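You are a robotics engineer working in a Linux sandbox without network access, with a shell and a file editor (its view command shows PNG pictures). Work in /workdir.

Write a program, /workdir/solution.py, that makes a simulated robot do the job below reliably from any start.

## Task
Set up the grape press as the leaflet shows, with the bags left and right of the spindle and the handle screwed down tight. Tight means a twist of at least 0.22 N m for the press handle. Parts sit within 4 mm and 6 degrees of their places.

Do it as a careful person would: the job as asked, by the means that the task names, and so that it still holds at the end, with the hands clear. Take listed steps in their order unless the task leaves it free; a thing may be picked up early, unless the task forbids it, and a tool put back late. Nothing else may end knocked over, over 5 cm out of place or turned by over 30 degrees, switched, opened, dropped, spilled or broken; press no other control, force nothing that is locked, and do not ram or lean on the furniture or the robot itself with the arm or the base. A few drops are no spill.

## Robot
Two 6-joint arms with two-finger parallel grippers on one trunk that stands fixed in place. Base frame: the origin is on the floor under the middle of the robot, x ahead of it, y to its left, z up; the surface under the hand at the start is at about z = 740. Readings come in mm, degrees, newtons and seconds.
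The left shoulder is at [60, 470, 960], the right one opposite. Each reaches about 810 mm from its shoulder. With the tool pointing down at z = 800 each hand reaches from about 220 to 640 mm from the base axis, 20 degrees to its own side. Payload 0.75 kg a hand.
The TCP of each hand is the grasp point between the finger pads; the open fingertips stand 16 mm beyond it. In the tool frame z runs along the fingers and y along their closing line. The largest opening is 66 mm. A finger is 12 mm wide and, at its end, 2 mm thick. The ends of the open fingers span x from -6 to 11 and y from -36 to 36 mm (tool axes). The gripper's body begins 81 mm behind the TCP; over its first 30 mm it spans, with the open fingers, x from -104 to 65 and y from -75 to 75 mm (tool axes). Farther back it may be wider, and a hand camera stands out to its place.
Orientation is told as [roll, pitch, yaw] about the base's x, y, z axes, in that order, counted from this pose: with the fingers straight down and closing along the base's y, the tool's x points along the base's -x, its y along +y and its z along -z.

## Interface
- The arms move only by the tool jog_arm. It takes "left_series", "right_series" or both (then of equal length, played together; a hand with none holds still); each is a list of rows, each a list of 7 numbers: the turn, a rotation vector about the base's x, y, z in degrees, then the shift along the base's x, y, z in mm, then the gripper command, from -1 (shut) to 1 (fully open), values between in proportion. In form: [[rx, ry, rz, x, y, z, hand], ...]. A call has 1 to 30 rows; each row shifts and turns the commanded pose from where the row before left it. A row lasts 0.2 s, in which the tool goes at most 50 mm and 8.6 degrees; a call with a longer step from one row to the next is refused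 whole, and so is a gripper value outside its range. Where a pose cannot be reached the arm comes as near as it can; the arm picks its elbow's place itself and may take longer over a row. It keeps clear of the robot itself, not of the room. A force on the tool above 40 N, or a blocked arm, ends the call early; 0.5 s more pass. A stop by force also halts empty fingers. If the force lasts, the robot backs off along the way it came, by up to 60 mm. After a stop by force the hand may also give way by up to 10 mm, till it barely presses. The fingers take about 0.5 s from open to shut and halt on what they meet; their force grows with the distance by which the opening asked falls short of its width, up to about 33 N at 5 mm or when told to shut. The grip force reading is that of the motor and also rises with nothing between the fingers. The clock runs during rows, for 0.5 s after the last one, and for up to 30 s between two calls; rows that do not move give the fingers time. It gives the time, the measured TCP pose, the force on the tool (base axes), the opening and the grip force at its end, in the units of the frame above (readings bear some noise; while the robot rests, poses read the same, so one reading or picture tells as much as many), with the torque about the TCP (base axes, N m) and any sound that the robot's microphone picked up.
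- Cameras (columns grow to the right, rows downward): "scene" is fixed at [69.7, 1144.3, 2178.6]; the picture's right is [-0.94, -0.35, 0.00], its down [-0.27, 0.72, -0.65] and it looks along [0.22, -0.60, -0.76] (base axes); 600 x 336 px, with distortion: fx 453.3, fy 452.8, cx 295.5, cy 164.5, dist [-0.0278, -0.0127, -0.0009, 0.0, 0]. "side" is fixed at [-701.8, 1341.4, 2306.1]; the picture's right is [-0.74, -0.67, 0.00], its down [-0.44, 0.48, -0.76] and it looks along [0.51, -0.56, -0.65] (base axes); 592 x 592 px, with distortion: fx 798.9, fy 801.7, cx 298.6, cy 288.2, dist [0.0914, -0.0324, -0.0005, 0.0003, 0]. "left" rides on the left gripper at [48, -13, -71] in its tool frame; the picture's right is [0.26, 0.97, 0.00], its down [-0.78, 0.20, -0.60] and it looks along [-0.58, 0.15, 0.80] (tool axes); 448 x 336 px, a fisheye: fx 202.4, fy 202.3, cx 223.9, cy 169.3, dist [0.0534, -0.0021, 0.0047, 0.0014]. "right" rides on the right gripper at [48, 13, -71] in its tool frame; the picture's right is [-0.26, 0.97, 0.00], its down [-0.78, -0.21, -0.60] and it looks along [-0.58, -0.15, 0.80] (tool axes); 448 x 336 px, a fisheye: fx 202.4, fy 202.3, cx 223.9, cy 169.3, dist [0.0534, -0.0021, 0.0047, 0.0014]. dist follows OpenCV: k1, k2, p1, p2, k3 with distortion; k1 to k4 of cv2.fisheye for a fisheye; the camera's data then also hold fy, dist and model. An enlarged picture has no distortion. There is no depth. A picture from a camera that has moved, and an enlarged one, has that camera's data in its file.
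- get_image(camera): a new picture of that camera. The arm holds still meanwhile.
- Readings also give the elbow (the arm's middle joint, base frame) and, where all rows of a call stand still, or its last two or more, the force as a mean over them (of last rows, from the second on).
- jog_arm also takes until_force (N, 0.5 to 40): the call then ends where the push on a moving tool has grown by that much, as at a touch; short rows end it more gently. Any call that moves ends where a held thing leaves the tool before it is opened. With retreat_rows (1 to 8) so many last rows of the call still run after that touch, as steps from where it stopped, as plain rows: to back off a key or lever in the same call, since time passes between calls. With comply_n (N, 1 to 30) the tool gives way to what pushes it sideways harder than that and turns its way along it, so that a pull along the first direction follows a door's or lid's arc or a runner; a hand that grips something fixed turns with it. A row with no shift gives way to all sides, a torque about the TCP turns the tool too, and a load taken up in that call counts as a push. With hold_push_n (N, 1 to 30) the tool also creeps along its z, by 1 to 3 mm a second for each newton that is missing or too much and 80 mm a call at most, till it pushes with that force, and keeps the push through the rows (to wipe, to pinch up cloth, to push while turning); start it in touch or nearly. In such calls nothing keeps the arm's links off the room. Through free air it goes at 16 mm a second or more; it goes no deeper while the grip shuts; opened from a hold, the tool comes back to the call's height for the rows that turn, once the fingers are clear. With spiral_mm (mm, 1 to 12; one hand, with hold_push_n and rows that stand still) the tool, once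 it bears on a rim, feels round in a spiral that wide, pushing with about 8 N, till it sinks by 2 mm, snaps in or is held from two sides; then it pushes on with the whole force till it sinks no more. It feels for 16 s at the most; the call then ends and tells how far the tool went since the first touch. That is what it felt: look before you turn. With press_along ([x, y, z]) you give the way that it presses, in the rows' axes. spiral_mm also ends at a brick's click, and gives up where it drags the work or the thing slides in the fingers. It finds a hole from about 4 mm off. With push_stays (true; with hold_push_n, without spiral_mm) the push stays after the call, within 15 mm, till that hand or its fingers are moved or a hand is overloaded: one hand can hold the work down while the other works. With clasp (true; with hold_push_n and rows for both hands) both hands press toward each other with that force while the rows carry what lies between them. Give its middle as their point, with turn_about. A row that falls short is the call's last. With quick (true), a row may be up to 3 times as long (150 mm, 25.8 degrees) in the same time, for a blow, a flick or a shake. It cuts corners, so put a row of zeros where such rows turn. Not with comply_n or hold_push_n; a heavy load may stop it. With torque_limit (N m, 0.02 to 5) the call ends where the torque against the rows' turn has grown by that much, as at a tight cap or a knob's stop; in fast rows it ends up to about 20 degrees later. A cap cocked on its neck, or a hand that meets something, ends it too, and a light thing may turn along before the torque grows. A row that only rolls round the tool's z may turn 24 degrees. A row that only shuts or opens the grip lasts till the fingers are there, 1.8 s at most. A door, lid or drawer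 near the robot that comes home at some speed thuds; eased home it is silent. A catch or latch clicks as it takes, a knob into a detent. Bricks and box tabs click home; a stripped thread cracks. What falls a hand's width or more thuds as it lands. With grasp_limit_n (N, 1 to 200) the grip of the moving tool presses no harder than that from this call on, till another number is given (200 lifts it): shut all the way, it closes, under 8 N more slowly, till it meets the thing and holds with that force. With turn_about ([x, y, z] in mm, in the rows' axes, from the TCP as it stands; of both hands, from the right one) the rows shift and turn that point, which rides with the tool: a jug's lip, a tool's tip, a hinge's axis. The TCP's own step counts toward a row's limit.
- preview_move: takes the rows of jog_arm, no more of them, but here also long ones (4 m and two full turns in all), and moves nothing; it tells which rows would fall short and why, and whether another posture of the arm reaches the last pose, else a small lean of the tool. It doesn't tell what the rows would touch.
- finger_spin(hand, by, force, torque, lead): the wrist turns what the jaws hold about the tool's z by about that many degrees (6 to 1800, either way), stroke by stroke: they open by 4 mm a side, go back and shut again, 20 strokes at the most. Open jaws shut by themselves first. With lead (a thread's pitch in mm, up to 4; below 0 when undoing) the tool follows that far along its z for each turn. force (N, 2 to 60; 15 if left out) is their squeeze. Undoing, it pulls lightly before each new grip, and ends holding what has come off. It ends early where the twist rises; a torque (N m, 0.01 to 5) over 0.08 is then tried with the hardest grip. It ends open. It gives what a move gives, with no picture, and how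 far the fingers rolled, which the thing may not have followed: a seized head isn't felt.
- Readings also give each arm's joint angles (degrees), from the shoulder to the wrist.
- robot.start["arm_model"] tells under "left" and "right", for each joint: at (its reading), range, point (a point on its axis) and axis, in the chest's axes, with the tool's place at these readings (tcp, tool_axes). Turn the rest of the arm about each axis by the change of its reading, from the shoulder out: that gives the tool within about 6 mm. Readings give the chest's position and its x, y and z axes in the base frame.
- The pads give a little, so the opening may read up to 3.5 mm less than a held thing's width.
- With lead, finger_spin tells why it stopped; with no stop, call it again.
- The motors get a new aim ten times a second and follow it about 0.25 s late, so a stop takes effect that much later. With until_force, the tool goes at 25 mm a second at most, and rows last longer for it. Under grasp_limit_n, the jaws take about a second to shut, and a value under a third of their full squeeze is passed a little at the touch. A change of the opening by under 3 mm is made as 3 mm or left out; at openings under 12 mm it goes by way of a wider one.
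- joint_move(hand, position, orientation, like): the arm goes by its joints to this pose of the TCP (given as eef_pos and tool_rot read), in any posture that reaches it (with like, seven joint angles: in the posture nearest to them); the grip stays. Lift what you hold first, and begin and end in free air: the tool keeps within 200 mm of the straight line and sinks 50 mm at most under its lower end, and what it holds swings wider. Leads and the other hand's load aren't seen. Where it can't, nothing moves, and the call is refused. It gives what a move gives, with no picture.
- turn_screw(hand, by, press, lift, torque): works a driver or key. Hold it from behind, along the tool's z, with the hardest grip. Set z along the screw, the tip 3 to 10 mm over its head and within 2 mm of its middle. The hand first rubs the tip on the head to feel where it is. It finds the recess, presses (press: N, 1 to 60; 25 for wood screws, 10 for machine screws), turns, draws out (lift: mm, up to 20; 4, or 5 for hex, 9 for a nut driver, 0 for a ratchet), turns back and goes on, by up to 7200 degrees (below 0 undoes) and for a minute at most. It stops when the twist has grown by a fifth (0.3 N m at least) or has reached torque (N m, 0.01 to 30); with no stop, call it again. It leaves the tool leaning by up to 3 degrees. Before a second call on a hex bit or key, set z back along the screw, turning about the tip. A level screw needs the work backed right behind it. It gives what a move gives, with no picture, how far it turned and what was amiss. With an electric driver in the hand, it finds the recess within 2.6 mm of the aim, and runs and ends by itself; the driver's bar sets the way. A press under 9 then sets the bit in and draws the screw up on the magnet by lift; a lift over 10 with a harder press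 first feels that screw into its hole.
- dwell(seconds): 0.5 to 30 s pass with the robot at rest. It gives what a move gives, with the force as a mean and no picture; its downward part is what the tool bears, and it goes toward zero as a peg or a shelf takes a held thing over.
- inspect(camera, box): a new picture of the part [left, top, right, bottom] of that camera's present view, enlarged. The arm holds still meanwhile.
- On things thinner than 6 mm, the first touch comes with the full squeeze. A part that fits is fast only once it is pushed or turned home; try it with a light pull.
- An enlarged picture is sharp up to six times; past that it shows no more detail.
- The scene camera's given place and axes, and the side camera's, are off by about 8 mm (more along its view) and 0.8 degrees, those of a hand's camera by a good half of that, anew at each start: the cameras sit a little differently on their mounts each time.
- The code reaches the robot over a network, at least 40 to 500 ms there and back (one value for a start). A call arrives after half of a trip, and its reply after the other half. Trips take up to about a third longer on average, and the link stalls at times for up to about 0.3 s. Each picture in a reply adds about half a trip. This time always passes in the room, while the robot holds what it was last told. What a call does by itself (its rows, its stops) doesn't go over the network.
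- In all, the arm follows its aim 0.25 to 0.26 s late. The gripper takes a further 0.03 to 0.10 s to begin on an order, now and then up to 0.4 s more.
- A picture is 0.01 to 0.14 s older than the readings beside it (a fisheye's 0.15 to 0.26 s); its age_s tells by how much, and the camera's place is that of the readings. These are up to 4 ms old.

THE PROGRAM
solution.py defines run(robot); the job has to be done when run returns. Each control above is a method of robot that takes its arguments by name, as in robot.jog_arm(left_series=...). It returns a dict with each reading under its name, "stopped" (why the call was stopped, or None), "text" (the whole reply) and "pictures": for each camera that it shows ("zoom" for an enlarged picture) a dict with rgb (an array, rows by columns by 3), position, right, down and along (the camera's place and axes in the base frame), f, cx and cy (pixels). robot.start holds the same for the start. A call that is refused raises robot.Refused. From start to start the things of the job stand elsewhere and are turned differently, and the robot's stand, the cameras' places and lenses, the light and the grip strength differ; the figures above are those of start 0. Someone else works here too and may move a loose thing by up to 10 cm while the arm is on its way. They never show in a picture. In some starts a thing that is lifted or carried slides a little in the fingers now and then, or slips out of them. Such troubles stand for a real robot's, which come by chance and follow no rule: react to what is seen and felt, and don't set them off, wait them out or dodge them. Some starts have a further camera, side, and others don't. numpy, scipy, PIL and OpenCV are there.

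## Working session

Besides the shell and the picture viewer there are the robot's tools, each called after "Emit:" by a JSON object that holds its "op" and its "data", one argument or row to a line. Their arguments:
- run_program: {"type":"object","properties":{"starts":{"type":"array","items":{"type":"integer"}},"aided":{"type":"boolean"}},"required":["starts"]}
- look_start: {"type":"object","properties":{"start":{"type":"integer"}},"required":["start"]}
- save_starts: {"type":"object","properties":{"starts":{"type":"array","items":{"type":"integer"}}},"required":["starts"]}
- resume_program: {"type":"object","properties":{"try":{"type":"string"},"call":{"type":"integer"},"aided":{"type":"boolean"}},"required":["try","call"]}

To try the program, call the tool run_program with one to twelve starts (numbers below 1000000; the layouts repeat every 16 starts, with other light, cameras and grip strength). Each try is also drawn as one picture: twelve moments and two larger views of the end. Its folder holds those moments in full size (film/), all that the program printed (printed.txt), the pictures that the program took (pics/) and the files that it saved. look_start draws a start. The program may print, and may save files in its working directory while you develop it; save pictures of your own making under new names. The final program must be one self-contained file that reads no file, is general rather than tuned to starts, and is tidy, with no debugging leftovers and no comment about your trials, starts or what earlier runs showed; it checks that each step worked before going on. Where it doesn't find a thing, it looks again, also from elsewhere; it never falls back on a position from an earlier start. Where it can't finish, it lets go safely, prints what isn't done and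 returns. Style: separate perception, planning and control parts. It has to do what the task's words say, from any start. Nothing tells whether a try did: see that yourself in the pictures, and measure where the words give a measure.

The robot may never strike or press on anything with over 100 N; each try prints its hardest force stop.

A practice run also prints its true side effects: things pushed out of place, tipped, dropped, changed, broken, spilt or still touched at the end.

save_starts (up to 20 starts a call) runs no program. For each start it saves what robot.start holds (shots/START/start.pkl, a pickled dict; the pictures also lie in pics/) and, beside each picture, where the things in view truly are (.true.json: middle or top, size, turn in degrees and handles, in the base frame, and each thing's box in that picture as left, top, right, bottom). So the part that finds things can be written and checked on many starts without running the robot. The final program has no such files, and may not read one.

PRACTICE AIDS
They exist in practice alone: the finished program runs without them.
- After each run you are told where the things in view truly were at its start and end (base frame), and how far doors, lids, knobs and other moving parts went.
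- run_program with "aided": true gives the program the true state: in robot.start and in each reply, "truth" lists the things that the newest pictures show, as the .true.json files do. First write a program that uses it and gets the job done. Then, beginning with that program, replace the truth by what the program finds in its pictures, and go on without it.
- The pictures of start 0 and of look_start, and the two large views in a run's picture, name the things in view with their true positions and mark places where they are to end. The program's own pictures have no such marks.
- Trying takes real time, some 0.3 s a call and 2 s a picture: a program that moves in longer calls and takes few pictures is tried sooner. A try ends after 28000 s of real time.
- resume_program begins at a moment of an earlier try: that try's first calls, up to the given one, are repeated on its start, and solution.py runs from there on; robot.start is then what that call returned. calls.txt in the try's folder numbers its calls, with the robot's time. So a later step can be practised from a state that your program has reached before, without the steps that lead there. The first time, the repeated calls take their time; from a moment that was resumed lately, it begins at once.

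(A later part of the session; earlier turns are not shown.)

```bash
cd /workdir; grep -vE "anchor|^      " runs/034_start66/log.txt | sed -n '/== 1/,$p' | cut -c1-150; grep -E "call" runs/034_start7[68]/log.txt | cut -c1-150; cat src/50_planning.py
```

```text
== 1
bag call 241 right tilt 30 w 44 drop 6 cost 2.4 True
   close bag share 0.83 n 134 d [ 2.1 -1.1 -5.6] [ 0.   0.1 -1.4] err [ 5.   4.3 -5.6  0. ] doubt [0.4 0.4 0.4 0.2 0.3 0.5]
   close bag share 0.83 n 134 d [-0.5  0.5 -0. ] [ 0.   0.  -0.5] err [ 4.5  4.8 -5.7  0. ] doubt [0.4 0.4 0.3 0.2 0.3 0.4]
   at grasp [ 1.  -0.1  0.9]
   shut 45.0 for 44.2 [ 0.9 -0.1  0.7]
   held bag share 0.79 n 211 d [-2.9  4.1  0.2] [ 4.   2.1 -0.3] err [ 2.3  4.7 -1.   2. ] doubt [0.5 0.2 0.4 0.3 0.5 0.3]
   down 27 [-1.1  1.1 27.4]
   held bag share 0.71 n 118 d [-0.7  0.4 -0.7] [0.  1.1 0. ] err [ 2.1  4.9 -1.6  5. ] doubt [0.6 0.7 0.5 0.5 0.4 0.4]
   down 13 [ 0.7 -0.3 15.2]
   held bag share 0.73 n 108 d [-0.5  0.2 -0.1] [-0.1  0.8  0.1] err [ 2.3  4.4 -2.2  4. ] doubt [0.6 0.7 0.5 0.5 0.4 0.4]
   let go at [0.1 0.7 7.3]
   placed bag share 0.92 n 177 d [ 0.7 -3.3 -1.5] [-0.4  0.2  1.7] err [ 1.8  3.3 -1.5  0. ] doubt [0.4 0.5 0.3 0.3 0.4 0.3]
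   miss 3.5 1.7
bag call 294 right tilt 20 w 43 drop 0 cost 2.7 True
   close bag share 0.97 n 173 d [ 0.4 -0.5 -0.1] [0.2 0.  0.1] err [ 2.2  2.7 -1.6  0. ] doubt [0.4 0.4 0.3 0.1 0.2 0.6]
   close bag share 0.98 n 164 d [-0.  0. -0.] [ 0.2  0.  -0. ] err [ 2.2  2.6 -1.6  0. ] doubt [0.4 0.4 0.3 0.1 0.2 0.6]
   at grasp [-0.3  0.7 -1.3]
   shut 43.9 for 42.5 [-0.   0.4 -1.4]
   held bag share 0.74 n 200 d [-0.8  1.1 -0.7] [ 1.1  0.3 -0.4] err [ 2.4  4.2 -1.6  1. ] doubt [0.6 0.2 0.4 0.3 0.4 0.3]
   down 27 [-0.8  0.1 25.7]
   held bag share 0.77 n 133 d [ 0.2  0.3 -0.5] [0.2 0.1 0.1] err [ 2.   3.5 -2.   2. ] doubt [0.6 0.5 0.4 0.4 0.4 0.4]
   down 7 [ 0.5 -0.1  8.3]
   held bag share 0.75 n 112 d [-0.1  0.2 -0.7] [0.  0.5 0.2] err [ 2.5  4.2 -2.9  2. ] doubt [0.6 0.5 0.4 0.5 0.4 0.4]
   let go at [0.5 0.4 1.9]
   placed bag share 0.75 n 147 d [-0.4 -1.7 -0. ] [-0.   0.  -0.2] err [ 1.6  3.6 -0.   0. ] doubt [0.  0.  0.3 0.3 0.4 0.1]
   miss 1.8 0.2
The bag sits 1.8 mm and 0.2 degrees from its place.
wall 736 cpu 78 MB 220 {'jog_arm': (122, 356), 'joint_move': (2, 1), 'preview_move': (49, 27), 'dwell': (74, 85), 'get_image': (18, 28), 'inspect': (8
runs/034_start76/log.txt:checkpoint survey call 184 time 257.4
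runs/034_start76/log.txt:bag call 184 right tilt 35 w 43 drop 0 cost 2.0 True
runs/034_start76/log.txt:bag call 245 right tilt 20 w 43 drop 2 cost 2.0 True
runs/034_start78/log.txt:checkpoint survey call 181 time 255.8
runs/034_start78/log.txt:bag call 181 left tilt 45 w 44 drop 0 cost 2.3 True
runs/034_start78/log.txt:bag call 246 left tilt 30 w 44 drop 0 cost 1.4 True
runs/034_start78/log.txt:bag call 304 right tilt 0 w 45 drop 0 cost 3.6 False
runs/034_start78/log.txt:bag call 336 left tilt 30 w 43 drop 6 cost 2.6 True


# ======================================================================================
# Planning
# ======================================================================================

class Relief:
    """Height map of the things on the table, widened by a safety margin."""
    CELL, ORIGIN, SIZE = 1.5, np.array([100.0, -900.0]), (640, 1200)

    def __init__(self, things):
        self.heights = np.full(self.SIZE, TABLE_Z, np.float32)
        bodies = [apply(pose, solid.corners) for thing in things for solid, pose in thing.solids()]
        for corners in sorted(bodies, key=lambda corners: corners[:, 2].max()):
            cells = (corners[:, :2] - self.ORIGIN)[:, ::-1] / self.CELL
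            outline = cv2.convexHull(np.round(16 * cells).astype(np.int32))
            cv2.fillConvexPoly(self.heights, outline, float(corners[:, 2].max()), shift=4)
        self.widened = {0: self.heights}

    def depth(self, points, margin):
        """How far the deepest point of each set lies under the surface (negative: above it)."""
        cells = int(round(margin / self.CELL))
        if cells not in self.widened:
            disc = cv2.getStructuringElement(cv2.MORPH_ELLIPSE, (2 * cells + 1,) * 2)
            self.widened[cells] = cv2.dilate(self.heights, disc)
        index = np.clip((points[..., :2] - self.ORIGIN) / self.CELL + 0.5, 0, np.subtract(self.SIZE, 1)).astype(int)
        return (self.widened[cells][index[..., 0], index[..., 1]] - points[..., 2]).max(-1)


class Space:
    """Where one arm, with what it holds, can go among the things and beside the other arm."""

    def __init__(self, model, things, other_balls, opening, load=None):
        self.model, self.hand, self.other_balls = model, model.hand, other_balls
        self.relief, self.rng = Relief(things), np.random.default_rng(0)
        self.seen_relief = Relief([thing for thing in things if len(thing.kind.edges)])
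        shape = GRIPPER[self.hand]
        self.points, self.load_balls = shape.points(opening)[shape.sparse], np.empty((0, 4))
        if load:
            self.points = np.vstack([self.points, apply(load.pose, load.kind.points)])
            self.load_balls = np.append(load.middle(), load.kind.radius)[None]

    def apart(self, joints):
        """Gap to the other arm."""
        centres, radii = arm_balls(self.hand, joints, self.load_balls)
        other_centres, other_radii = self.other_balls
        gaps = np.linalg.norm(centres[..., None, :] - other_centres, axis=-1) - radii[:, None] - other_radii
        return gaps.min((-1, -2))

    def free(self, joints, margin):
        frames = arm_frames(self.hand, joints)
        return ((self.relief.depth(apply(frames[-1], self.points), margin) < -margin)
                & (self.relief.depth(apply(frames[2], FOREARM_POINTS), margin) < -margin)
                & (self.apart(joints) > margin))

    def connects(self, start, goal, margin):
        steps = int(np.abs(goal - start).max() * 12 / margin) + 2
        return all(self.free(np.linspace(start, goal, count), margin).all() for count in (6, steps))

    def climb(self, joints, margin, slant=0.0):
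        """Postures up from the given one until the hand is in free air, or None.

        With a slant the higher ones draw back toward the robot, which gets the hand away from the leaflet.
        """
        pose, rungs = tool_pose(self.hand, joints), [joints]
        least_room = min(-5, self.model.room(joints) - 3)
        for height in np.arange(10, 330, 10):
            if self.free(rungs[-1], margin):
                return rungs
            back = slant * max(0, height - 70)
            rungs.append(solve_joints(self.hand, shift(x=-back, z=height) @ pose, min(JOINT_LOW[2], joints[2])))
            if self.model.room(rungs[-1]) < least_room or np.abs(rungs[-1] - rungs[-2]).max() > 25:
                break
            if self.apart(rungs[-1]) < min(10, self.apart(joints) - 3):
                break
            if back and self.seen_relief.depth(apply(tool_pose(self.hand, rungs[-1]), self.points), 9) > -9:
                break
        return None if slant else self.climb(joints, margin, slant=0.8)

    def crossings(self, start, goal, margin):
        """Free paths between two free postures, as lists of corners, short ones first."""
        if self.connects(start, goal, margin):
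            yield [start, goal]
        weights = np.array([3, 3, 2.5, 1, 1, 0.6])
        for corners, scatter in ((1, 18), (1, 40), (2, 25), (2, 45)):
            along = np.sort(self.rng.uniform(0, 1, (400, corners, 1)), axis=1)
            vias = start + along * (goal - start) + self.rng.normal(size=(400, corners, 6)) * scatter / weights ** 0.5
            vias = np.clip(vias, JOINT_LOW + 5, JOINT_HIGH - 5)
            paths = [[start, *via, goal] for via in vias[self.free(vias, margin + 10).all(1)]]
            paths.sort(key=lambda path: np.linalg.norm(np.diff(path, axis=0) * weights, axis=1).sum())
            for path in paths[:60]:
                if all(self.connects(a, b, margin) for a, b in zip(path, path[1:])):
                    yield path
                    break

    def routes(self, start, goal):
        """Routes, best first. Each is the way up, the way across and the way down, as lists of postures."""
        for margin in (24, 12):
            up, down = self.climb(start, margin), self.climb(goal, margin)
            for across in self.crossings(up[-1], down[-1], margin) if up and down else ():
                yield up, across, down[::-1]


def look_postures(model, target, distances, elevations=range(15, 90, 10)):
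    """Postures whose camera has the target in the part of its picture that the fingers leave free."""
    sight = unit(np.array([-0.24, -CAMERA_ON_TOOL[model.hand][1] / 200, 1.0]))
    to_tool = screw(np.r_[np.degrees(np.cross(sight, UP)), 0, 0, 0]) @ shift(*-CAMERA_ON_TOOL[model.hand])
    azimuth, elevation, roll = (grid.ravel() for grid in np.meshgrid(range(0, 360, 12), elevations, range(0, 360, 20)))
    aims = shift(*target) @ turn(2, azimuth) @ turn(1, -90 - elevation) @ turn(2, roll)
    joints = solve_joints(model.hand, np.vstack([aims @ shift(z=-distance) @ to_tool for distance in distances]))
    return joints[model.room(joints) > 7]


def spread_postures(postures, count):
    """So many of the postures, as unlike each other as can be, in an order that keeps the way short."""
    if len(postures) <= count:
        return postures
    scaled = postures / np.maximum(postures.std(0), 1)
    chosen = [int(np.argmin(np.linalg.norm(scaled - scaled.mean(0), axis=1)))]
    while len(chosen) < count:
        chosen.append(int(np.linalg.norm(scaled[:, None] - scaled[chosen], axis=2).min(1).argmax()))
    tour = [chosen.pop(0)]
    while chosen:
        tour.append(chosen.pop(int(np.abs(postures[chosen] - postures[tour[-1]]).max(1).argmin())))
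    return postures[tour]


class Option:
    """One hand with one grasp at one pose of a part; drop is how far above it the hand has to let go."""

    def __init__(self, hand, grasp, part_pose, cost, drop):
        self.hand, self.grasp, self.part_pose, self.cost, self.drop = hand, grasp, part_pose, cost, drop

    def tool(self):
        return self.part_pose @ self.grasp.pose


def posture_cost(model, joints):
    """Grows toward the ends of the joints' ranges, most toward the stretched elbow, and where things went wrong."""
    stretch = np.maximum(0, 1 - (joints[..., 2] - JOINT_LOW[2]) / 35)
    awkward = sum(np.exp(-(np.linalg.norm(joints - posture, axis=-1) / 25) ** 2) for posture in model.awkward)
    return np.maximum(0, 1 - model.room(joints) / 20) ** 2 + stretch ** 2 + awkward


def hand_options(model, grasps, poses, relief, gaps, most_drop, lift):
    """For each grasp the best of the part's poses at which this hand can use it, or None.

    The fingers need room between two gaps. The hand has to make the shift lift, and to go roughly up from there.
    """
    hand, poses = model.hand, np.array(poses)
    tools = poses[None] @ np.array([grasp.pose for grasp in grasps])[:, None]
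    joints, highest, lifted = (solve_joints(hand, move @ tools) for move in (np.eye(4), shift(z=most_drop), lift))
    raised = solve_joints(hand, shift(z=max(120 - lift[2, 3], 40)) @ lift @ tools, JOINT_LOW[2])
    room, most_room = model.room(joints), model.room(highest)
    usable = (np.maximum(room, most_room) >= 0) & (model.room(lifted) >= 0) & (model.room(raised) >= -3)
    usable &= np.abs(raised - joints).max(-1) < 75
    least_drops = most_drop * np.clip(-room / np.maximum(most_room - room, 1e-6), 0, 1)
    postures = np.maximum(posture_cost(model, joints), posture_cost(model, lifted))
    postures += 0.15 * angle_between(poses[:, :3, 2], UP)
    result = []
    for index, grasp in enumerate(grasps):
        best, points = None, GRIPPER[hand].swept(*np.minimum(np.add(grasp.width, gaps), MAX_OPENING))
        for which in sorted(np.flatnonzero(usable[index]), key=postures[index].__getitem__):
            cost = grasp.cost + postures[index, which]
            if best and cost >= best.cost:
                break
            placed = apply(tools[index, which], points)
            drop = max(least_drops[index, which], relief.depth(placed, 1.5) + 0.5)
            if drop > most_drop:
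                continue
            if relief.depth(apply(arm_frames(hand, joints[index, which])[2], FOREARM_POINTS), 15) > -10:
                continue
            crowding = sum(np.clip(relief.depth(placed[points[:, 2] < -10], margin) + margin - drop, 0, 12)
                           for margin in (3, 6))
            cost += 0.08 * drop + 0.05 * crowding
            if not best or cost < best.cost:
                best = Option(hand, grasp, poses[which], cost, drop)
        result.append(best)
    return result


class Situation:
    """The arms' models and the things that stand round a part."""

    def __init__(self, models, kind, others):
        self.models, self.kind, self.others = models, kind, others
        self.relief = Relief(others)

    def alike(self, poses):
        return [pose @ twist for pose in poses for twist in self.kind.turns]

    def picks(self, pose, leans=(0,), gap=None):
        """Options to take the part up; one that is taken askew is tipped by the grip."""
        pivot = shift(z=self.kind.height - 15)
        poses = self.alike([pose @ pivot @ turn(1, lean) @ inverse(pivot) for lean in leans])
        relief, gaps = Relief(self.others + [Thing(self.kind, pose)]), [gap or self.kind.pick_gap] * 2
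        return [option for model in self.models.values()
                for option in hand_options(model, self.kind.grasps, poses, relief, gaps, 0, shift(z=35))]

    def drop_offs(self, place, grasps=None, hands=HANDS):
        """Options to set the part down."""
        kind = self.kind
        height = max(self.relief.depth(apply(place.detour @ place.pose, kind.points), 4), place.mouth) + 10
        lift = place.detour @ shift(z=height)
        most_drop, gaps = kind.most_drop if place.mouth else 3, (-2, kind.release_gap)
        return [option for hand in hands for option in hand_options(
            self.models[hand], grasps or kind.grasps, self.alike(place.poses), self.relief, gaps, most_drop, lift)]


class Carry:
    """One hand takes a thing up with one option and sets it down at a place with another."""

    def __init__(self, thing, place, pick, drop_off):
        self.thing, self.place, self.pick, self.drop_off = thing, place, pick, drop_off
        self.cost = pick.cost + drop_off.cost


def carries(thing, place, picks, drop_offs):
    return [Carry(thing, place, pick, drop_off) for pick, drop_off in zip(picks, drop_offs) if pick and drop_off]


def cheapest(choices):
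    return min(choices, key=lambda choice: choice.cost, default=None)


def table_rests(kind, base, things, count=14):
    """Free places on the table, well spread, those near the robot's middle first."""
    relief, yaws = Relief(things), turn(2, np.arange(0, 360 / kind.symmetry, 30))
    spots = [shift(x, y, TABLE_Z) for x in base[0, 3] + np.arange(kind.radius - 240, 150, 20) for y in range(-520, 521, 20)]
    spots.sort(key=lambda spot: np.hypot(spot[0, 3] - 250, spot[1, 3]))
    chosen, rests = [], []
    for spot in spots:
        if len(chosen) < count and all(np.linalg.norm(spot - other) > 55 for other in chosen):
            free = relief.depth(apply(spot @ yaws, kind.points), 15) < 1
            if free.mean() > 0.3:
                chosen.append(spot)
                rests += [Place(kind, spot @ yaw) for yaw in yaws[free]]
    return rests


def plan_carry(models, things, candidates, place, rests):
    """The next carry that gets one of the candidates to the place, by way of a rest if that is safer."""
    kind, now = place.kind, Situation(models, place.kind, things)
    without = {thing: Situation(models, kind, [other for other in things if other is not thing]) for thing in candidates}
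    for leans in dict.fromkeys([(0,), kind.leans]):
        picks = {thing: without[thing].picks(thing.pose, leans) for thing in candidates}
        best = cheapest(carry for thing in candidates
                        for carry in carries(thing, place, picks[thing], without[thing].drop_offs(place)))
        least, drop_offs = best.cost if best else np.inf, now.drop_offs(place)
        for rest in rests() if least > 2.2 and any(map(any, picks.values())) else ():
            second = cheapest(carries(None, place, now.picks(rest.pose), drop_offs))
            if second and second.cost + 1 < least:
                down = now.drop_offs(rest)
                first = cheapest(carry for thing in candidates for carry in carries(thing, rest, picks[thing], down))
                if first and first.cost + second.cost + 1 < least:
                    best, least = first, first.cost + second.cost + 1
        if best:
            return best
    return None


def plan_drop_off(arm, things, places):
    """The best of the places for what an arm holds, as it holds it, and how to set it down there; or None."""
    now = Situation({arm.hand: arm.model}, arm.load.kind, things)
    grasp = Grasp(inverse(arm.load.pose), arm.opening + 2)
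    choices = [(place, *now.drop_offs(place, [grasp], [arm.hand])) for place in places]
    return min((choice for choice in choices if choice[1]), key=lambda choice: choice[1].cost, default=None)


def plan_twist(models, handle, others):
    """A grasp on the handle's hub and the angle by which it can be turned clockwise."""
    def smooth(option, angle):
        path = solve_joints(option.hand, option.part_pose @ turn(2, -np.linspace(0, angle, 15)) @ option.grasp.pose)
        return np.abs(np.diff(path, axis=0)).max() < 15 and models[option.hand].room(path).min() > 0

    relief, choices = Relief(others), []
    for model, twist, angle in itertools.product(models.values(), HANDLE.turns, (12, 30, 50, 70)):
        stages = [hand_options(model, HANDLE.grasps, [handle.pose @ twist @ turn(2, -share * angle)], relief,
                               (0, HANDLE.pick_gap), 0, shift(z=25)) for share in (0, 0.5, 1)]
        choices += [(max(option.cost for option in options) + 40 / angle, options[0], angle)
                    for options in zip(*stages) if all(options) and smooth(options[0], angle)]
    return min(choices, key=lambda choice: choice[0], default=(0, None, 0))[1:]


class Crank:
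    """Half turns of the handle, with one of its bars between the fingers of the nearer hand.

    A sweep is that bar's clockwise angle round the spindle, counted from the direction of the shoulder.
    """
    RADIUS, FIRST, LAST = 46.0, -105.0, 100.0
    FORK, OPENING = np.array([1.5, 0.0, 3.0]), 25.0  # where the bar lies in the tool frame, and the gap for it

    def __init__(self, models, base):
        self.axis = base[:3, 3]
        self.hand = min(HANDS, key=lambda hand: np.linalg.norm(SHOULDER[hand] - self.axis))
        self.near = heading(SHOULDER[self.hand] - self.axis)
        for self.tilt in range(10, 50, 2):
            poses = [self.tool(sweep, self.axis[2] + SPINDLE_TIP, back) for sweep in (self.FIRST, self.LAST) for back in (0, 45)]
            if models[self.hand].room(solve_joints(self.hand, np.array(poses))).min() > 12:
                break

    def tool(self, sweep, level, back=0.0):
        """The tool's pose at a sweep when the handle's underside is at a level, drawn back along the fingers."""
        bar = polar(1.0, self.near - sweep)
        along = polar(-np.sin(np.radians(self.tilt)), self.near, -np.cos(np.radians(self.tilt)))
        closing = unit(np.cross(along, bar))
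        pose = shift(*self.axis[:2] + self.RADIUS * bar[:2], level + BAR_HEIGHT)
        pose[:3, :3] = np.c_[np.cross(closing, along), closing, along]
        return pose @ shift(*-self.FORK) @ shift(z=-back)

    def sweep(self, tool):
        return wrap(self.near - heading(apply(tool, self.FORK) - self.axis))

    def handle_sweep(self, handle):
        """The sweep of the bar that is to be pushed next."""
        return (self.near - heading(handle[:3, 0]) - self.FIRST) % 180 + self.FIRST

    def onward(self, sweep):
        return polar(1.0, self.near - sweep - 90)


class MouthSearch:
    """Where a mouth is likely to be, given the spots at which a part has landed on its rim."""

    def __init__(self):
        self.spots = np.dstack(np.mgrid[-4:4.1:0.25, -4:4.1:0.25])
        radius = np.linalg.norm(self.spots, axis=-1)
        self.belief = np.exp(-0.5 * (radius / 0.7) ** 2) + 0.04 * np.exp(-0.5 * (radius / 2) ** 2)

    def missed_at(self, spot):
        self.belief *= 1 - 0.75 / (1 + (np.abs(self.spots - spot).max(-1) / 0.9) ** 4)

    def best_spot(self):
        return self.spots.reshape(-1, 2)[cv2.GaussianBlur(self.belief, (0, 0), 3).argmax()]
```

```bash
cd /workdir; cat runs/034_start78/log.txt | sed -n '/== 0/,$p' | cut -c1-160 | head -70; cat src/60_control.py
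```

```text
== 0
bag call 181 left tilt 45 w 44 drop 0 cost 2.3 True
   close bag share 0.87 n 160 d [-0.4  7.4 -6. ] [-0.1  0.1  8. ] err [ 4.   1.5 -6.   0. ] doubt [0.7 0.6 0.3 0.2 0.3 0.6]
   close bag share 0.87 n 196 d [ 0.7 -0.6  1.2] [0.1 0.  0.1] err [ 4.7  0.9 -4.8  0. ] doubt [0.4 0.4 0.3 0.1 0.3 0.4]
   at grasp [ 0.3 -0.7 -0.3]
   shut 45.1 for 44.2 [ 0.8 -0.5 -0.2]
   anchor left share 0.91 n 403 d [ 0.6  0.1 -0.4] [-0.1  0.1 -0. ] err None doubt [0.1 0.1 0.1 0.2 0.2 0.3]
   anchor right share 0.83 n 711 d [-0.1  0.6  0.5] [ 0.2 -0.   0.1] err None doubt [0.1 0.  0.1 0.1 0.1 0.1]
   held bag share 0.71 n 286 d [-4.7  1.8  5.5] [ 2.   1.3 -1.1] err [2.2 2.8 0.2 1. ] doubt [0.4 0.2 0.3 0.3 0.3 0.3]
   down 27 [-0.1 -1.4 27.5]
   anchor left share 0.95 n 413 d [ 0.4  0.3 -0.8] [-0.1  0.1 -0. ] err None doubt [0.1 0.1 0.1 0.1 0.2 0.2]
   anchor right share 0.88 n 612 d [-0.1  0.3  0.3] [ 0.1 -0.   0.1] err None doubt [0.1 0.1 0.1 0.1 0.1 0.1]
   held bag share 0.69 n 279 d [-0.2  0.   0.3] [ 0.1  0.1 -0. ] err [ 1.6  2.5 -0.5  2. ] doubt [0.4 0.2 0.3 0.3 0.3 0.3]
      far 0 [ 2.3 -1.2 17. ] [-0.25  1.57 -0.    0.36 -1.14 -1.09] [-1.  1.  1. -1. -1.  1.] [ 0.17 -0.56  0.56 -1.02 -0.23  1.05] [-14.9, 11.6, 19.0]
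Trouble: the left hand is held up by something.
   regain left 30 astray 6.7
   regain right 0 astray 2.5
   sync left [-0.2 -0.2 -0.  -0.2  0.2  2.7]
   anchor left share 0.96 n 753 d [-0.3  1.1 -1.7] [0.  0.1 0. ] err None doubt [0.1 0.1 0.1 0.3 0.2 0.3]
   held bag share 0.85 n 157 d [ 2.   0.2 -1.1] [ 0.8 -0.1  0. ] err [ 2.6  2.8 -2.1  2. ] doubt [0.9 1.2 0.5 0.7 0.5 0.7]
   down 7 [-0.5  0.2  7. ]
   let go at [-0.7 -0.3  1.9]
   anchor left share 0.89 n 528 d [-0.1  0.8 -2.2] [0.  0.1 0. ] err None doubt [0.1 0.1 0.1 0.4 0.3 0.5]
   placed bag share 0.86 n 196 d [-0.1 -2.3  0. ] [-0.  -0.   1.3] err [1.3 1.7 0.  0. ] doubt [0.  0.  0.4 0.5 0.6 0.1]
bag call 246 left tilt 30 w 44 drop 0 cost 1.4 True
   close bag share 0.87 n 145 d [-0.2  0.6 -2.9] [ 0.   0.  -0.2] err [ 1.2  2.3 -2.9  0. ] doubt [0.4 0.4 0.4 0.2 0.3 0.5]
   close bag share 0.88 n 143 d [-0.2  0.  -0.5] [ 0.   0.  -0.2] err [ 1.   2.3 -3.4  0. ] doubt [0.4 0.4 0.4 0.2 0.3 0.4]
   at grasp [0.4 0.5 1.3]
   shut 45.1 for 44.2 [0.5 0.2 1.4]
   sync right [ 0.  -0.1  0.1 -0.   0.1 -0.1]
   anchor left share 0.95 n 414 d [ 0.5  0.4 -0.8] [ 0.   0.1 -0. ] err None doubt [0.1 0.1 0.1 0.2 0.2 0.3]
   anchor right share 0.84 n 793 d [-0.2 -0.5 -0.4] [-0.   0.1  0.1] err None doubt [0.1 0.  0.1 0.1 0.2 0.1]
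   held bag share 0.79 n 270 d [-0.1  0.   3.1] [1.4 0.2 0.2] err [1.2 2.4 1.1 1. ] doubt [0.5 0.2 0.4 0.3 0.4 0.3]
   down 27 [-0.8 -0.4 26. ]
   anchor left share 0.97 n 471 d [ 0.4  0.2 -0.9] [-0.   0.1 -0. ] err None doubt [0.1 0.1 0.1 0.1 0.2 0.2]
   anchor right share 0.83 n 591 d [-0.1 -0.6 -0.5] [-0.   0.1  0.1] err None doubt [0.1 0.  0.1 0.1 0.2 0.1]
   held bag share 0.76 n 259 d [0.1 0.2 0.3] [ 0.2 -0.   0. ] err [1.8 1.7 0.9 1. ] doubt [0.4 0.2 0.3 0.3 0.4 0.3]
      far 0 [-1.8  2.3 -6. ] [ 0.04 -0.24 -0.67  0.11  0.44 -0.02] [ 1.  1. -1.  1.  1.  1.] [ 0.04 -0.05  0.41 -0.23 -0.1   0.25] [-8.4, 9.7, -1.4]
   down 7 [ 0.8 -0.2  8.5]
   anchor left share 0.97 n 509 d [ 0.4  0.4 -1. ] [-0.1  0.1 -0. ] err None doubt [0.1 0.1 0.1 0.1 0.1 0.2]
   anchor right share 0.85 n 614 d [-0.1 -0.3 -0.3] [0.  0.  0.1] err None doubt [0.1 0.1 0.1 0.1 0.2 0.1]
   held bag share 0.69 n 198 d [ 0.  -0.1 -0.1] [ 0.1 -0.1 -0. ] err [1.8 1.8 0.8 1. ] doubt [0.5 0.2 0.3 0.3 0.3 0.3]
   let go at [-0.4 -0.2  2.5]
   anchor left share 0.97 n 669 d [ 0.   0.2 -0.9] [-0.1  0.2 -0.1] err None doubt [0.1 0.  0.1 0.1 0.1 0.1]
   anchor right share 0.84 n 605 d [-0.1 -0.4 -0.5] [0.  0.  0.1] err None doubt [0.1 0.1 0.1 0.1 0.2 0.1]
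   placed bag share 0.78 n 267 d [-0.4 -1.   0. ] [-0.  -0.   0.1] err [1.2 2.6 0.  0. ] doubt [0.  0.  0.2 0.3 0.3 0.1]
   miss 1.1 0.1
The bag sits 1.1 mm and 0.1 degrees from its place.
== 1
bag call 304 right tilt 0 w 45 drop 0 cost 3.6 False
   close bag share 0.87 n 191 d [ 4.1 -0.5 -1.3] [-0.  -0.1 -0.8] err [ 2.2  1.4 -1.3  0. ] doubt [0.4 0.3 0.2 0.1 0.2 0.4]
   close bag share 0.82 n 146 d [ 0.  -0.5 -0.5] [-0. -0. -0.] err [ 2.2  0.9 -1.8  0. ] doubt [0.4 0.4 0.2 0.2 0.2 0.4]
   at grasp [-1.  -0.1 -1.4]
   shut 48.8 for 45.4 [-0.3 -0.2  1. ]
   anchor right share 0.87 n 219 d [-0.2 -1.  -1.4] [ 0.   0.1 -0.1] err None doubt [0.1 0.1 0.1 0.2 0.3 0.4]
   held bag share 0.70 n 145 d [-4.8  2.8  0.4] [1.4 1.4 0.9] err [-4.3 -1.1 -3.  19. ] doubt [0.7 1.2 0.6 0.8 0.5 0.8]
   down 7 [0.4 0.5 7.7]
   let go at [-0.1  0.   2.1]
   anchor right share 0.86 n 219 d [ 0.2 -1.  -2. ] [-0.   0.1 -0.1] err None doubt [0.1 0.1 0.1 0.3 0.3 0.5]
   placed bag share 0.80 n 191 d [12.7 12.1  0. ] [ 0.   0.  -0.4] err [1.1 1.1 0.  0. ] doubt [0.1 0.1 0.4 0.5 0.6 0.2]
bag call 336 left tilt 30 w 43 drop 6 cost 2.6 True
   close bag share 0.68 n 173 d [ 1.1 -0.4  0.7] [ 0.   0.  -0.6] err [2.1 0.6 0.7 0. ] doubt [0.3 0.3 0.3 0.1 0.3 0.5]
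   close bag share 0.66 n 165 d [-0.3 -0.1 -0.2] [-0.   0.2 -0.4] err [1.9 0.5 0.5 0. ] doubt [0.3 0.3 0.4 0.2 0.3 0.4]
   at grasp [-0.3 -1.  -0.1]
   shut 44.4 for 42.5 [-0.2 -0.8 -0.3]
   anchor left share 0.98 n 411 d [ 0.5  0.  -0.2] [-0.1 -0.  -0.1] err None doubt [0.1 0.1 0.1 0.1 0.1 0.2]
   anchor right share 0.78 n 614 d [0.1 0.3 0.2] [0.2 0.1 0. ] err None doubt [0.1 0.  0.1 0.1 0.2 0.1]
   held bag share 0.68 n 352 d [ 0.1  3.  -0.3] [ 2.2 -0.1  0.6] err [1.8 1.9 1.3 0. ] doubt [0.3 0.2 0.3 0.3 0.3 0.3]
      far 0 [-0.9  1.3 -7.6] [ 0.07 -0.68  0.04 -0.2   0.07  0.16] [-1. -1.  1.  1. -1.  1.] [-0.07 -0.02  0.04  0.03  0.06 -0.05] [13.9, -18.1, -4.5]
   down 27 [ 0.6 -0.9 28. ]


# ======================================================================================
# Control
# ======================================================================================

LOG = []  # DEV
CHECKPOINT = lambda name, thing: None  # DEV
class Trouble(Exception):
    """A step did not go as planned."""


class GiveUp(Exception):
    """The job cannot be finished."""


class Blocked(Trouble):
    """A hand does not get to where it was sent."""


def reported_tool(reply, hand):
    pose = shift(*reply[hand + "_eef_pos"])
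    pose[:3, :3] = Rotation.from_euler("xyz", reply[hand + "_tool_rot"], degrees=True).as_matrix()
    return pose @ TOOL_DOWN


def reported_camera(picture):
    pose = shift(*picture["position"])
    axes = np.array([picture["right"], picture["down"], picture["along"]]).T
    pose[:3, :3] = Rotation.from_matrix(axes).as_matrix()
    return pose


class Arm:
    """One arm with its gripper and camera. Poses and joint angles are true ones, not readings."""
    # The soft joints come to rest off their aim: by their weight, and by friction against the last motion.
    DROOP, DROOP_PER_LOAD = np.array([0, -0.33, 0, 0, 0, 0]), np.array([0, 0.16, 0.19, 0.2, 0, 0])
    LAG, LAG_PER_LOAD = np.array([0.07, 0.28, 0.35, 0.15, 0.17, 0.08]), np.array([0, 0.055, 0, 0, 0, 0])
    DEAD_BAND = np.array([0.06, 0.3, 0.25, 0.15, 0.15, 0.2])
    GIVE = 0.19  # degrees per N m

    def __init__(self, robot, hand):
        self.robot, self.hand, self.lens = robot, hand, robot.start["pictures"][hand]
        self.model = ArmModel(hand, inverse(reported_tool(robot.start, hand)) @ reported_camera(self.lens))
        self.take_readings(robot.start)
        self.grip, self.trim, self.direction = 1.0, np.zeros(6), np.zeros(6)
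        self.aim = self.resting_aim()  # the commanded pose, from which the robot counts its rows
        self.synchronised = False  # whether the robot is known to have the same aim
        self.load, self.held_width = None, 0.0  # the Thing in the hand, with its pose in the tool frame

    def take_readings(self, reply):
        """Joint readings, made finer by the reported tool pose."""
        coarse, back = np.delete(reply[self.hand + "_joint angles"], 2), inverse(reported_tool(reply, self.hand))

        def residuals(joints):
            miss = back @ tool_pose(self.hand, joints)
            return np.r_[(joints - coarse) / 0.04, miss[:3, 3] / 0.1, rotation_vector(miss) / 0.07]

        self.readings = robust_fit(residuals, coarse, 0, 1, iterations=1)
        self.opening, self.force, self.moment = (reply[f"{self.hand}_{name}"] for name in ("grip_width", "force", "moment"))

    def joints(self):
        return self.model.true_joints(self.readings)

    def pose(self):
        return tool_pose(self.hand, self.joints())

    def load_pose(self):
        return self.pose() @ self.load.pose

    def solids(self):
        return arm_solids(self.hand, self.joints(), self.opening)

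    def balls(self, joints=None):
        load = [np.append(self.load.middle(), self.load.kind.radius)] if self.load else np.empty((0, 4))
        return arm_balls(self.hand, self.joints() if joints is None else joints, load)

    def allowance(self, joints):
        """By how much the soft joints have to be aimed off, to come to rest at a posture."""
        torques = gravity_torques(self.hand, joints)
        return self.direction * (self.LAG + self.LAG_PER_LOAD * np.abs(torques)) - self.DROOP - self.DROOP_PER_LOAD * torques

    def resting_aim(self):
        """The aim at which the arm would rest in free air as it does now."""
        return tool_pose(self.hand, self.readings + self.allowance(self.joints()))

    def astray(self):
        """How far the arm is from where its aim should put it, in millimetres; a degree counts as six."""
        step = step_between(self.resting_aim(), self.aim)
        return max(np.linalg.norm(step[3:]), 6 * np.linalg.norm(step[:3]))

    def rows_for(self, aims):
        """The aims, with more in between where a step is too long for a row."""
        return [pose for a, b in zip([self.aim, *aims], aims) for pose in poses_toward(a, b, 49, 8.4)]

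    def series(self, aims):
        """The rows that take the commanded pose through the aims."""
        rows = [[*step_between(a, b).tolist(), self.grip] for a, b in zip([self.aim, *aims], aims)]
        return {self.hand + "_series": rows}

    def in_reach(self, aims):
        """Ask the robot whether it can take the tool through the aims."""
        stride = (len(aims) + 29) // 30
        try:
            text = self.robot.preview_move(**self.series(aims[(len(aims) - 1) % stride::stride]))["text"]
            if "every row is in reach" not in text: print('   PREVIEW', self.hand, len(aims), text[:200], solve_joints(self.hand, aims[-1]).round())  # DEV
            return "every row is in reach" in text
        except self.robot.Refused:
            return False

    def play(self, aims):
        """Take the commanded pose through the aims, with one row for each where the step is short enough."""
        path = self.rows_for(aims)
        for first in range(0, len(path), 30):
            part = path[first:first + 30]
            reply = self.robot.jog_arm(**self.series(part))
            self.take_readings(reply)
            self.aim = reported_tool(reply, self.hand) if reply["stopped"] else part[-1]
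            if reply["stopped"]:
                raise Trouble(f"the {self.hand} arm {reply['stopped']}")
            if self.astray() > 50:
                self.aim = self.resting_aim()
                raise Trouble(f"the {self.hand} arm does not follow its aim")

    def wait(self, seconds):
        self.take_readings(self.robot.dwell(seconds=seconds))

    def regain_aim(self, rise):
        """Rise clear of what the hand may touch. If it is far from where it should be, reckon its aim anew."""
        self.trim, self.synchronised = np.zeros(6), False
        postures = [solve_joints(self.hand, shift(z=height) @ self.pose(), min(JOINT_LOW[2], self.joints()[2]))
                    for height in np.linspace(0, rise, 6)[1:]]
        aims = self.aims_through(postures) if rise else [self.aim]
        self.take_readings(self.robot.jog_arm(**self.series(self.rows_for(aims))))
        self.aim = aims[-1]
        print('   regain', self.hand, rise, 'astray', round(self.astray(), 1))  # DEV
        if self.astray() > 25:
            self.aim = self.resting_aim()

    def synchronise(self):
        """In free air, give the robot the aim as an absolute pose."""
        angles = Rotation.from_matrix((self.aim @ TOOL_DOWN)[:3, :3]).as_euler("xyz", degrees=True)
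        before = self.pose()  # DEV
        try:
            reply = self.robot.joint_move(hand=self.hand, position=self.aim[:3, 3].tolist(), orientation=angles.tolist(),
                                          like=np.insert(self.readings, 2, 0).tolist())
        except self.robot.Refused:
            print('   SYNC refused', self.hand)  # DEV
            return
        self.take_readings(reply)
        self.synchronised = not reply["stopped"]
        print('   sync', self.hand, step_between(before, self.pose()).round(1))  # DEV

    def aims_through(self, postures, extra=0.0, still_shoulder=False):
        """One aim for each posture, such that the soft joints end up there, and the last one once more."""
        if np.abs(np.diff([self.joints(), *postures], axis=0)).max() > 45:
            raise Trouble(f"the {self.hand} wrist would have to swing round")
        aims, last = [], self.joints()
        shoulder = solve_joints(self.hand, self.aim)[1]
        for joints in postures:
            moving = np.abs(joints - last) > self.DEAD_BAND
            self.direction = np.where(moving, np.sign(joints - last), self.direction)
            last = np.where(moving, joints, last)
            aim = self.model.readings(joints) + self.allowance(joints) + self.trim + extra
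            aim[1:3] = shoulder if still_shoulder else min(aim[1], JOINT_HIGH[1] + 0.9), max(aim[2], 15.0)
            aims.append(tool_pose(self.hand, aim))
        return aims + aims[-1:]

    def paced(self, corners, pace):
        """Postures along the corners, about pace mm apart, with gentle ends."""
        corners = np.array(corners)
        legs = np.diff(corners, axis=0)
        travel = np.linalg.norm(np.diff(tool_pose(self.hand, corners)[:, :3, 3], axis=0), axis=1)
        marks = np.r_[0, np.cumsum(np.maximum(travel, 7 * np.abs(legs).max(1)) + 1e-6)]
        share = np.linspace(0, 1, int(1.3 * marks[-1] / pace) + 2)[1:]
        share = 0.4 * share + 0.3 * (1 - np.cos(np.pi * share))
        return [np.array([np.interp(s * marks[-1], marks, column) for column in corners.T]) for s in share]

    def follow(self, route):
        """Travel along a route, unless the robot says that it cannot. Tells whether it did."""
        up, across, down = route
        postures = self.paced(up, 18) if len(up) > 1 else []
        for leg in zip(across, across[1:]):
            postures += self.paced(leg, 40)
        postures += self.paced(down, 18) if len(down) > 1 else []
        self.trim *= 0.5
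        aims = self.aims_through(postures)
        possible = self.in_reach(aims)
        if possible:
            self.play(aims)
        return possible

    def without_shoulder(self, pose, point):
        """A posture that takes a point of the tool to its aim by the less sticky joints alone, or None."""
        def residuals(others):
            tool = tool_pose(self.hand, np.insert(others, 1, now[1]))
            return np.r_[(apply(tool, point) - apply(pose, point)) / 0.25, rotation_vector(tool @ inverse(pose))]

        now, exact = self.joints(), solve_joints(self.hand, pose)
        others = robust_fit(residuals, np.delete(exact, 1), 0, 1, iterations=2)
        good = abs(exact[1] - now[1]) < 1.2 and np.linalg.norm(residuals(others)) < 0.8 and others[1] > JOINT_LOW[2] - 4
        return np.insert(others, 1, now[1]) if good else None

    def glide(self, pose, point=PAD, pace=8.0, push=0.0, toward=-UP):
        """Go straight to a pose nearby, pressing the point on with so many newtons. Returns the joints' shortfall."""
        start = self.pose()
        step = step_between(start, pose)  # DEV
        postures = solve_joints(self.hand, np.array(poses_toward(start, pose, pace, pace / 4)), JOINT_LOW[2] - 4)
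        fine = self.without_shoulder(pose, point)
        if fine is not None:
            postures = np.linspace(self.joints(), fine, len(postures) + 1)[1:]
        pressing = joint_torques(self.hand, arm_frames(self.hand, postures[-1]), [(5, push, apply(pose, point))], toward)
        self.play(self.aims_through(postures, self.GIVE * pressing, fine is not None))
        LOG.append(dict(hand=self.hand, fine=fine is not None, want=postures[-1], got=self.joints(), start=solve_joints(self.hand, start), readings=self.readings, aim=solve_joints(self.hand, self.aim), trim=self.trim.copy(), direction=self.direction.copy(), push=push, n=self.robot.n, miss=self.miss(pose, point), step=step, force=self.force, moment=self.moment, load=self.load and self.load.kind.name))  # DEV
        return (postures[-1] - self.joints()) * [1, fine is None, 1, 1, 1, 1]

    def miss(self, pose, point):
        """How far a point of the tool frame is from where the pose would put it."""
        return apply(self.pose(), point) - apply(pose, point)

    def settle(self, pose, point, tolerance, rise_tolerance=3.0, tries=4):
        """Glide and trim until a point of the tool frame is within the tolerances, sideways and in height."""
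        for attempt in range(tries + 3):
            shortfall, miss = self.glide(pose, point), self.miss(pose, point)
            size, aside = np.linalg.norm(miss), np.hypot(*miss[:2])
            if abs(miss[2]) > 5: print('      far', attempt, miss.round(1), shortfall.round(2), self.direction, self.trim.round(2), self.force)  # DEV
            if miss[2] > rise_tolerance and self.force[2] > 16:
                break
            self.trim = np.clip(self.trim + (min(0.7, 5 / size) if size > 2.5 else 0.4) * shortfall, -2, 2)
            if aside < tolerance and abs(miss[2]) < rise_tolerance:
                return
            if attempt + 1 >= tries and aside < tolerance + 4 and abs(miss[2]) < rise_tolerance + 3:
                return
        self.trim = np.zeros(6)
        self.rise(1)
        raise Blocked(f"the {self.hand} hand is held up by something")

    def hold_load_at(self, pose, tolerance, rise_tolerance=3.0, tries=4):
        self.settle(pose @ inverse(self.load.pose), self.load.pose[:3, 3], tolerance, rise_tolerance, tries)

    def trace(self, poses):
        """Pass through the poses, one to a row."""
        self.play(self.aims_through(solve_joints(self.hand, np.array(poses), JOINT_LOW[2] - 4)))

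    def rise(self, height):
        self.glide(shift(z=height) @ self.pose())

    def open_to(self, opening):
        self.grip = float(np.clip(2 * opening / MAX_OPENING - 1, -1, 1))
        self.play([self.aim] * 3)

    def blank_view(self, joints=None):
        """What the camera's geometry is at a posture, without taking a picture."""
        return View(self.lens, self.model.camera(self.joints() if joints is None else joints))

    def picture(self, points=None, border=0.1, wait=True):
        """The camera's whole view, or the part of it round the points, enlarged."""
        if wait:
            self.wait(0.5)
        view = self.blank_view()
        if points is None:
            return View(self.robot.get_image(camera=self.hand)["pictures"][self.hand], view.pose)
        pixels = np.clip(view.project(points), 0, view.size)
        middle, half = (pixels.min(0) + pixels.max(0)) / 2, max((0.5 + border) * np.ptp(pixels, axis=0).max(), 35)
        corners = np.r_[np.maximum(middle - half, 0), np.minimum(middle + half, view.size)]
        return View(self.robot.inspect(camera=self.hand, box=[int(c) for c in corners])["pictures"]["zoom"], view.pose)
```

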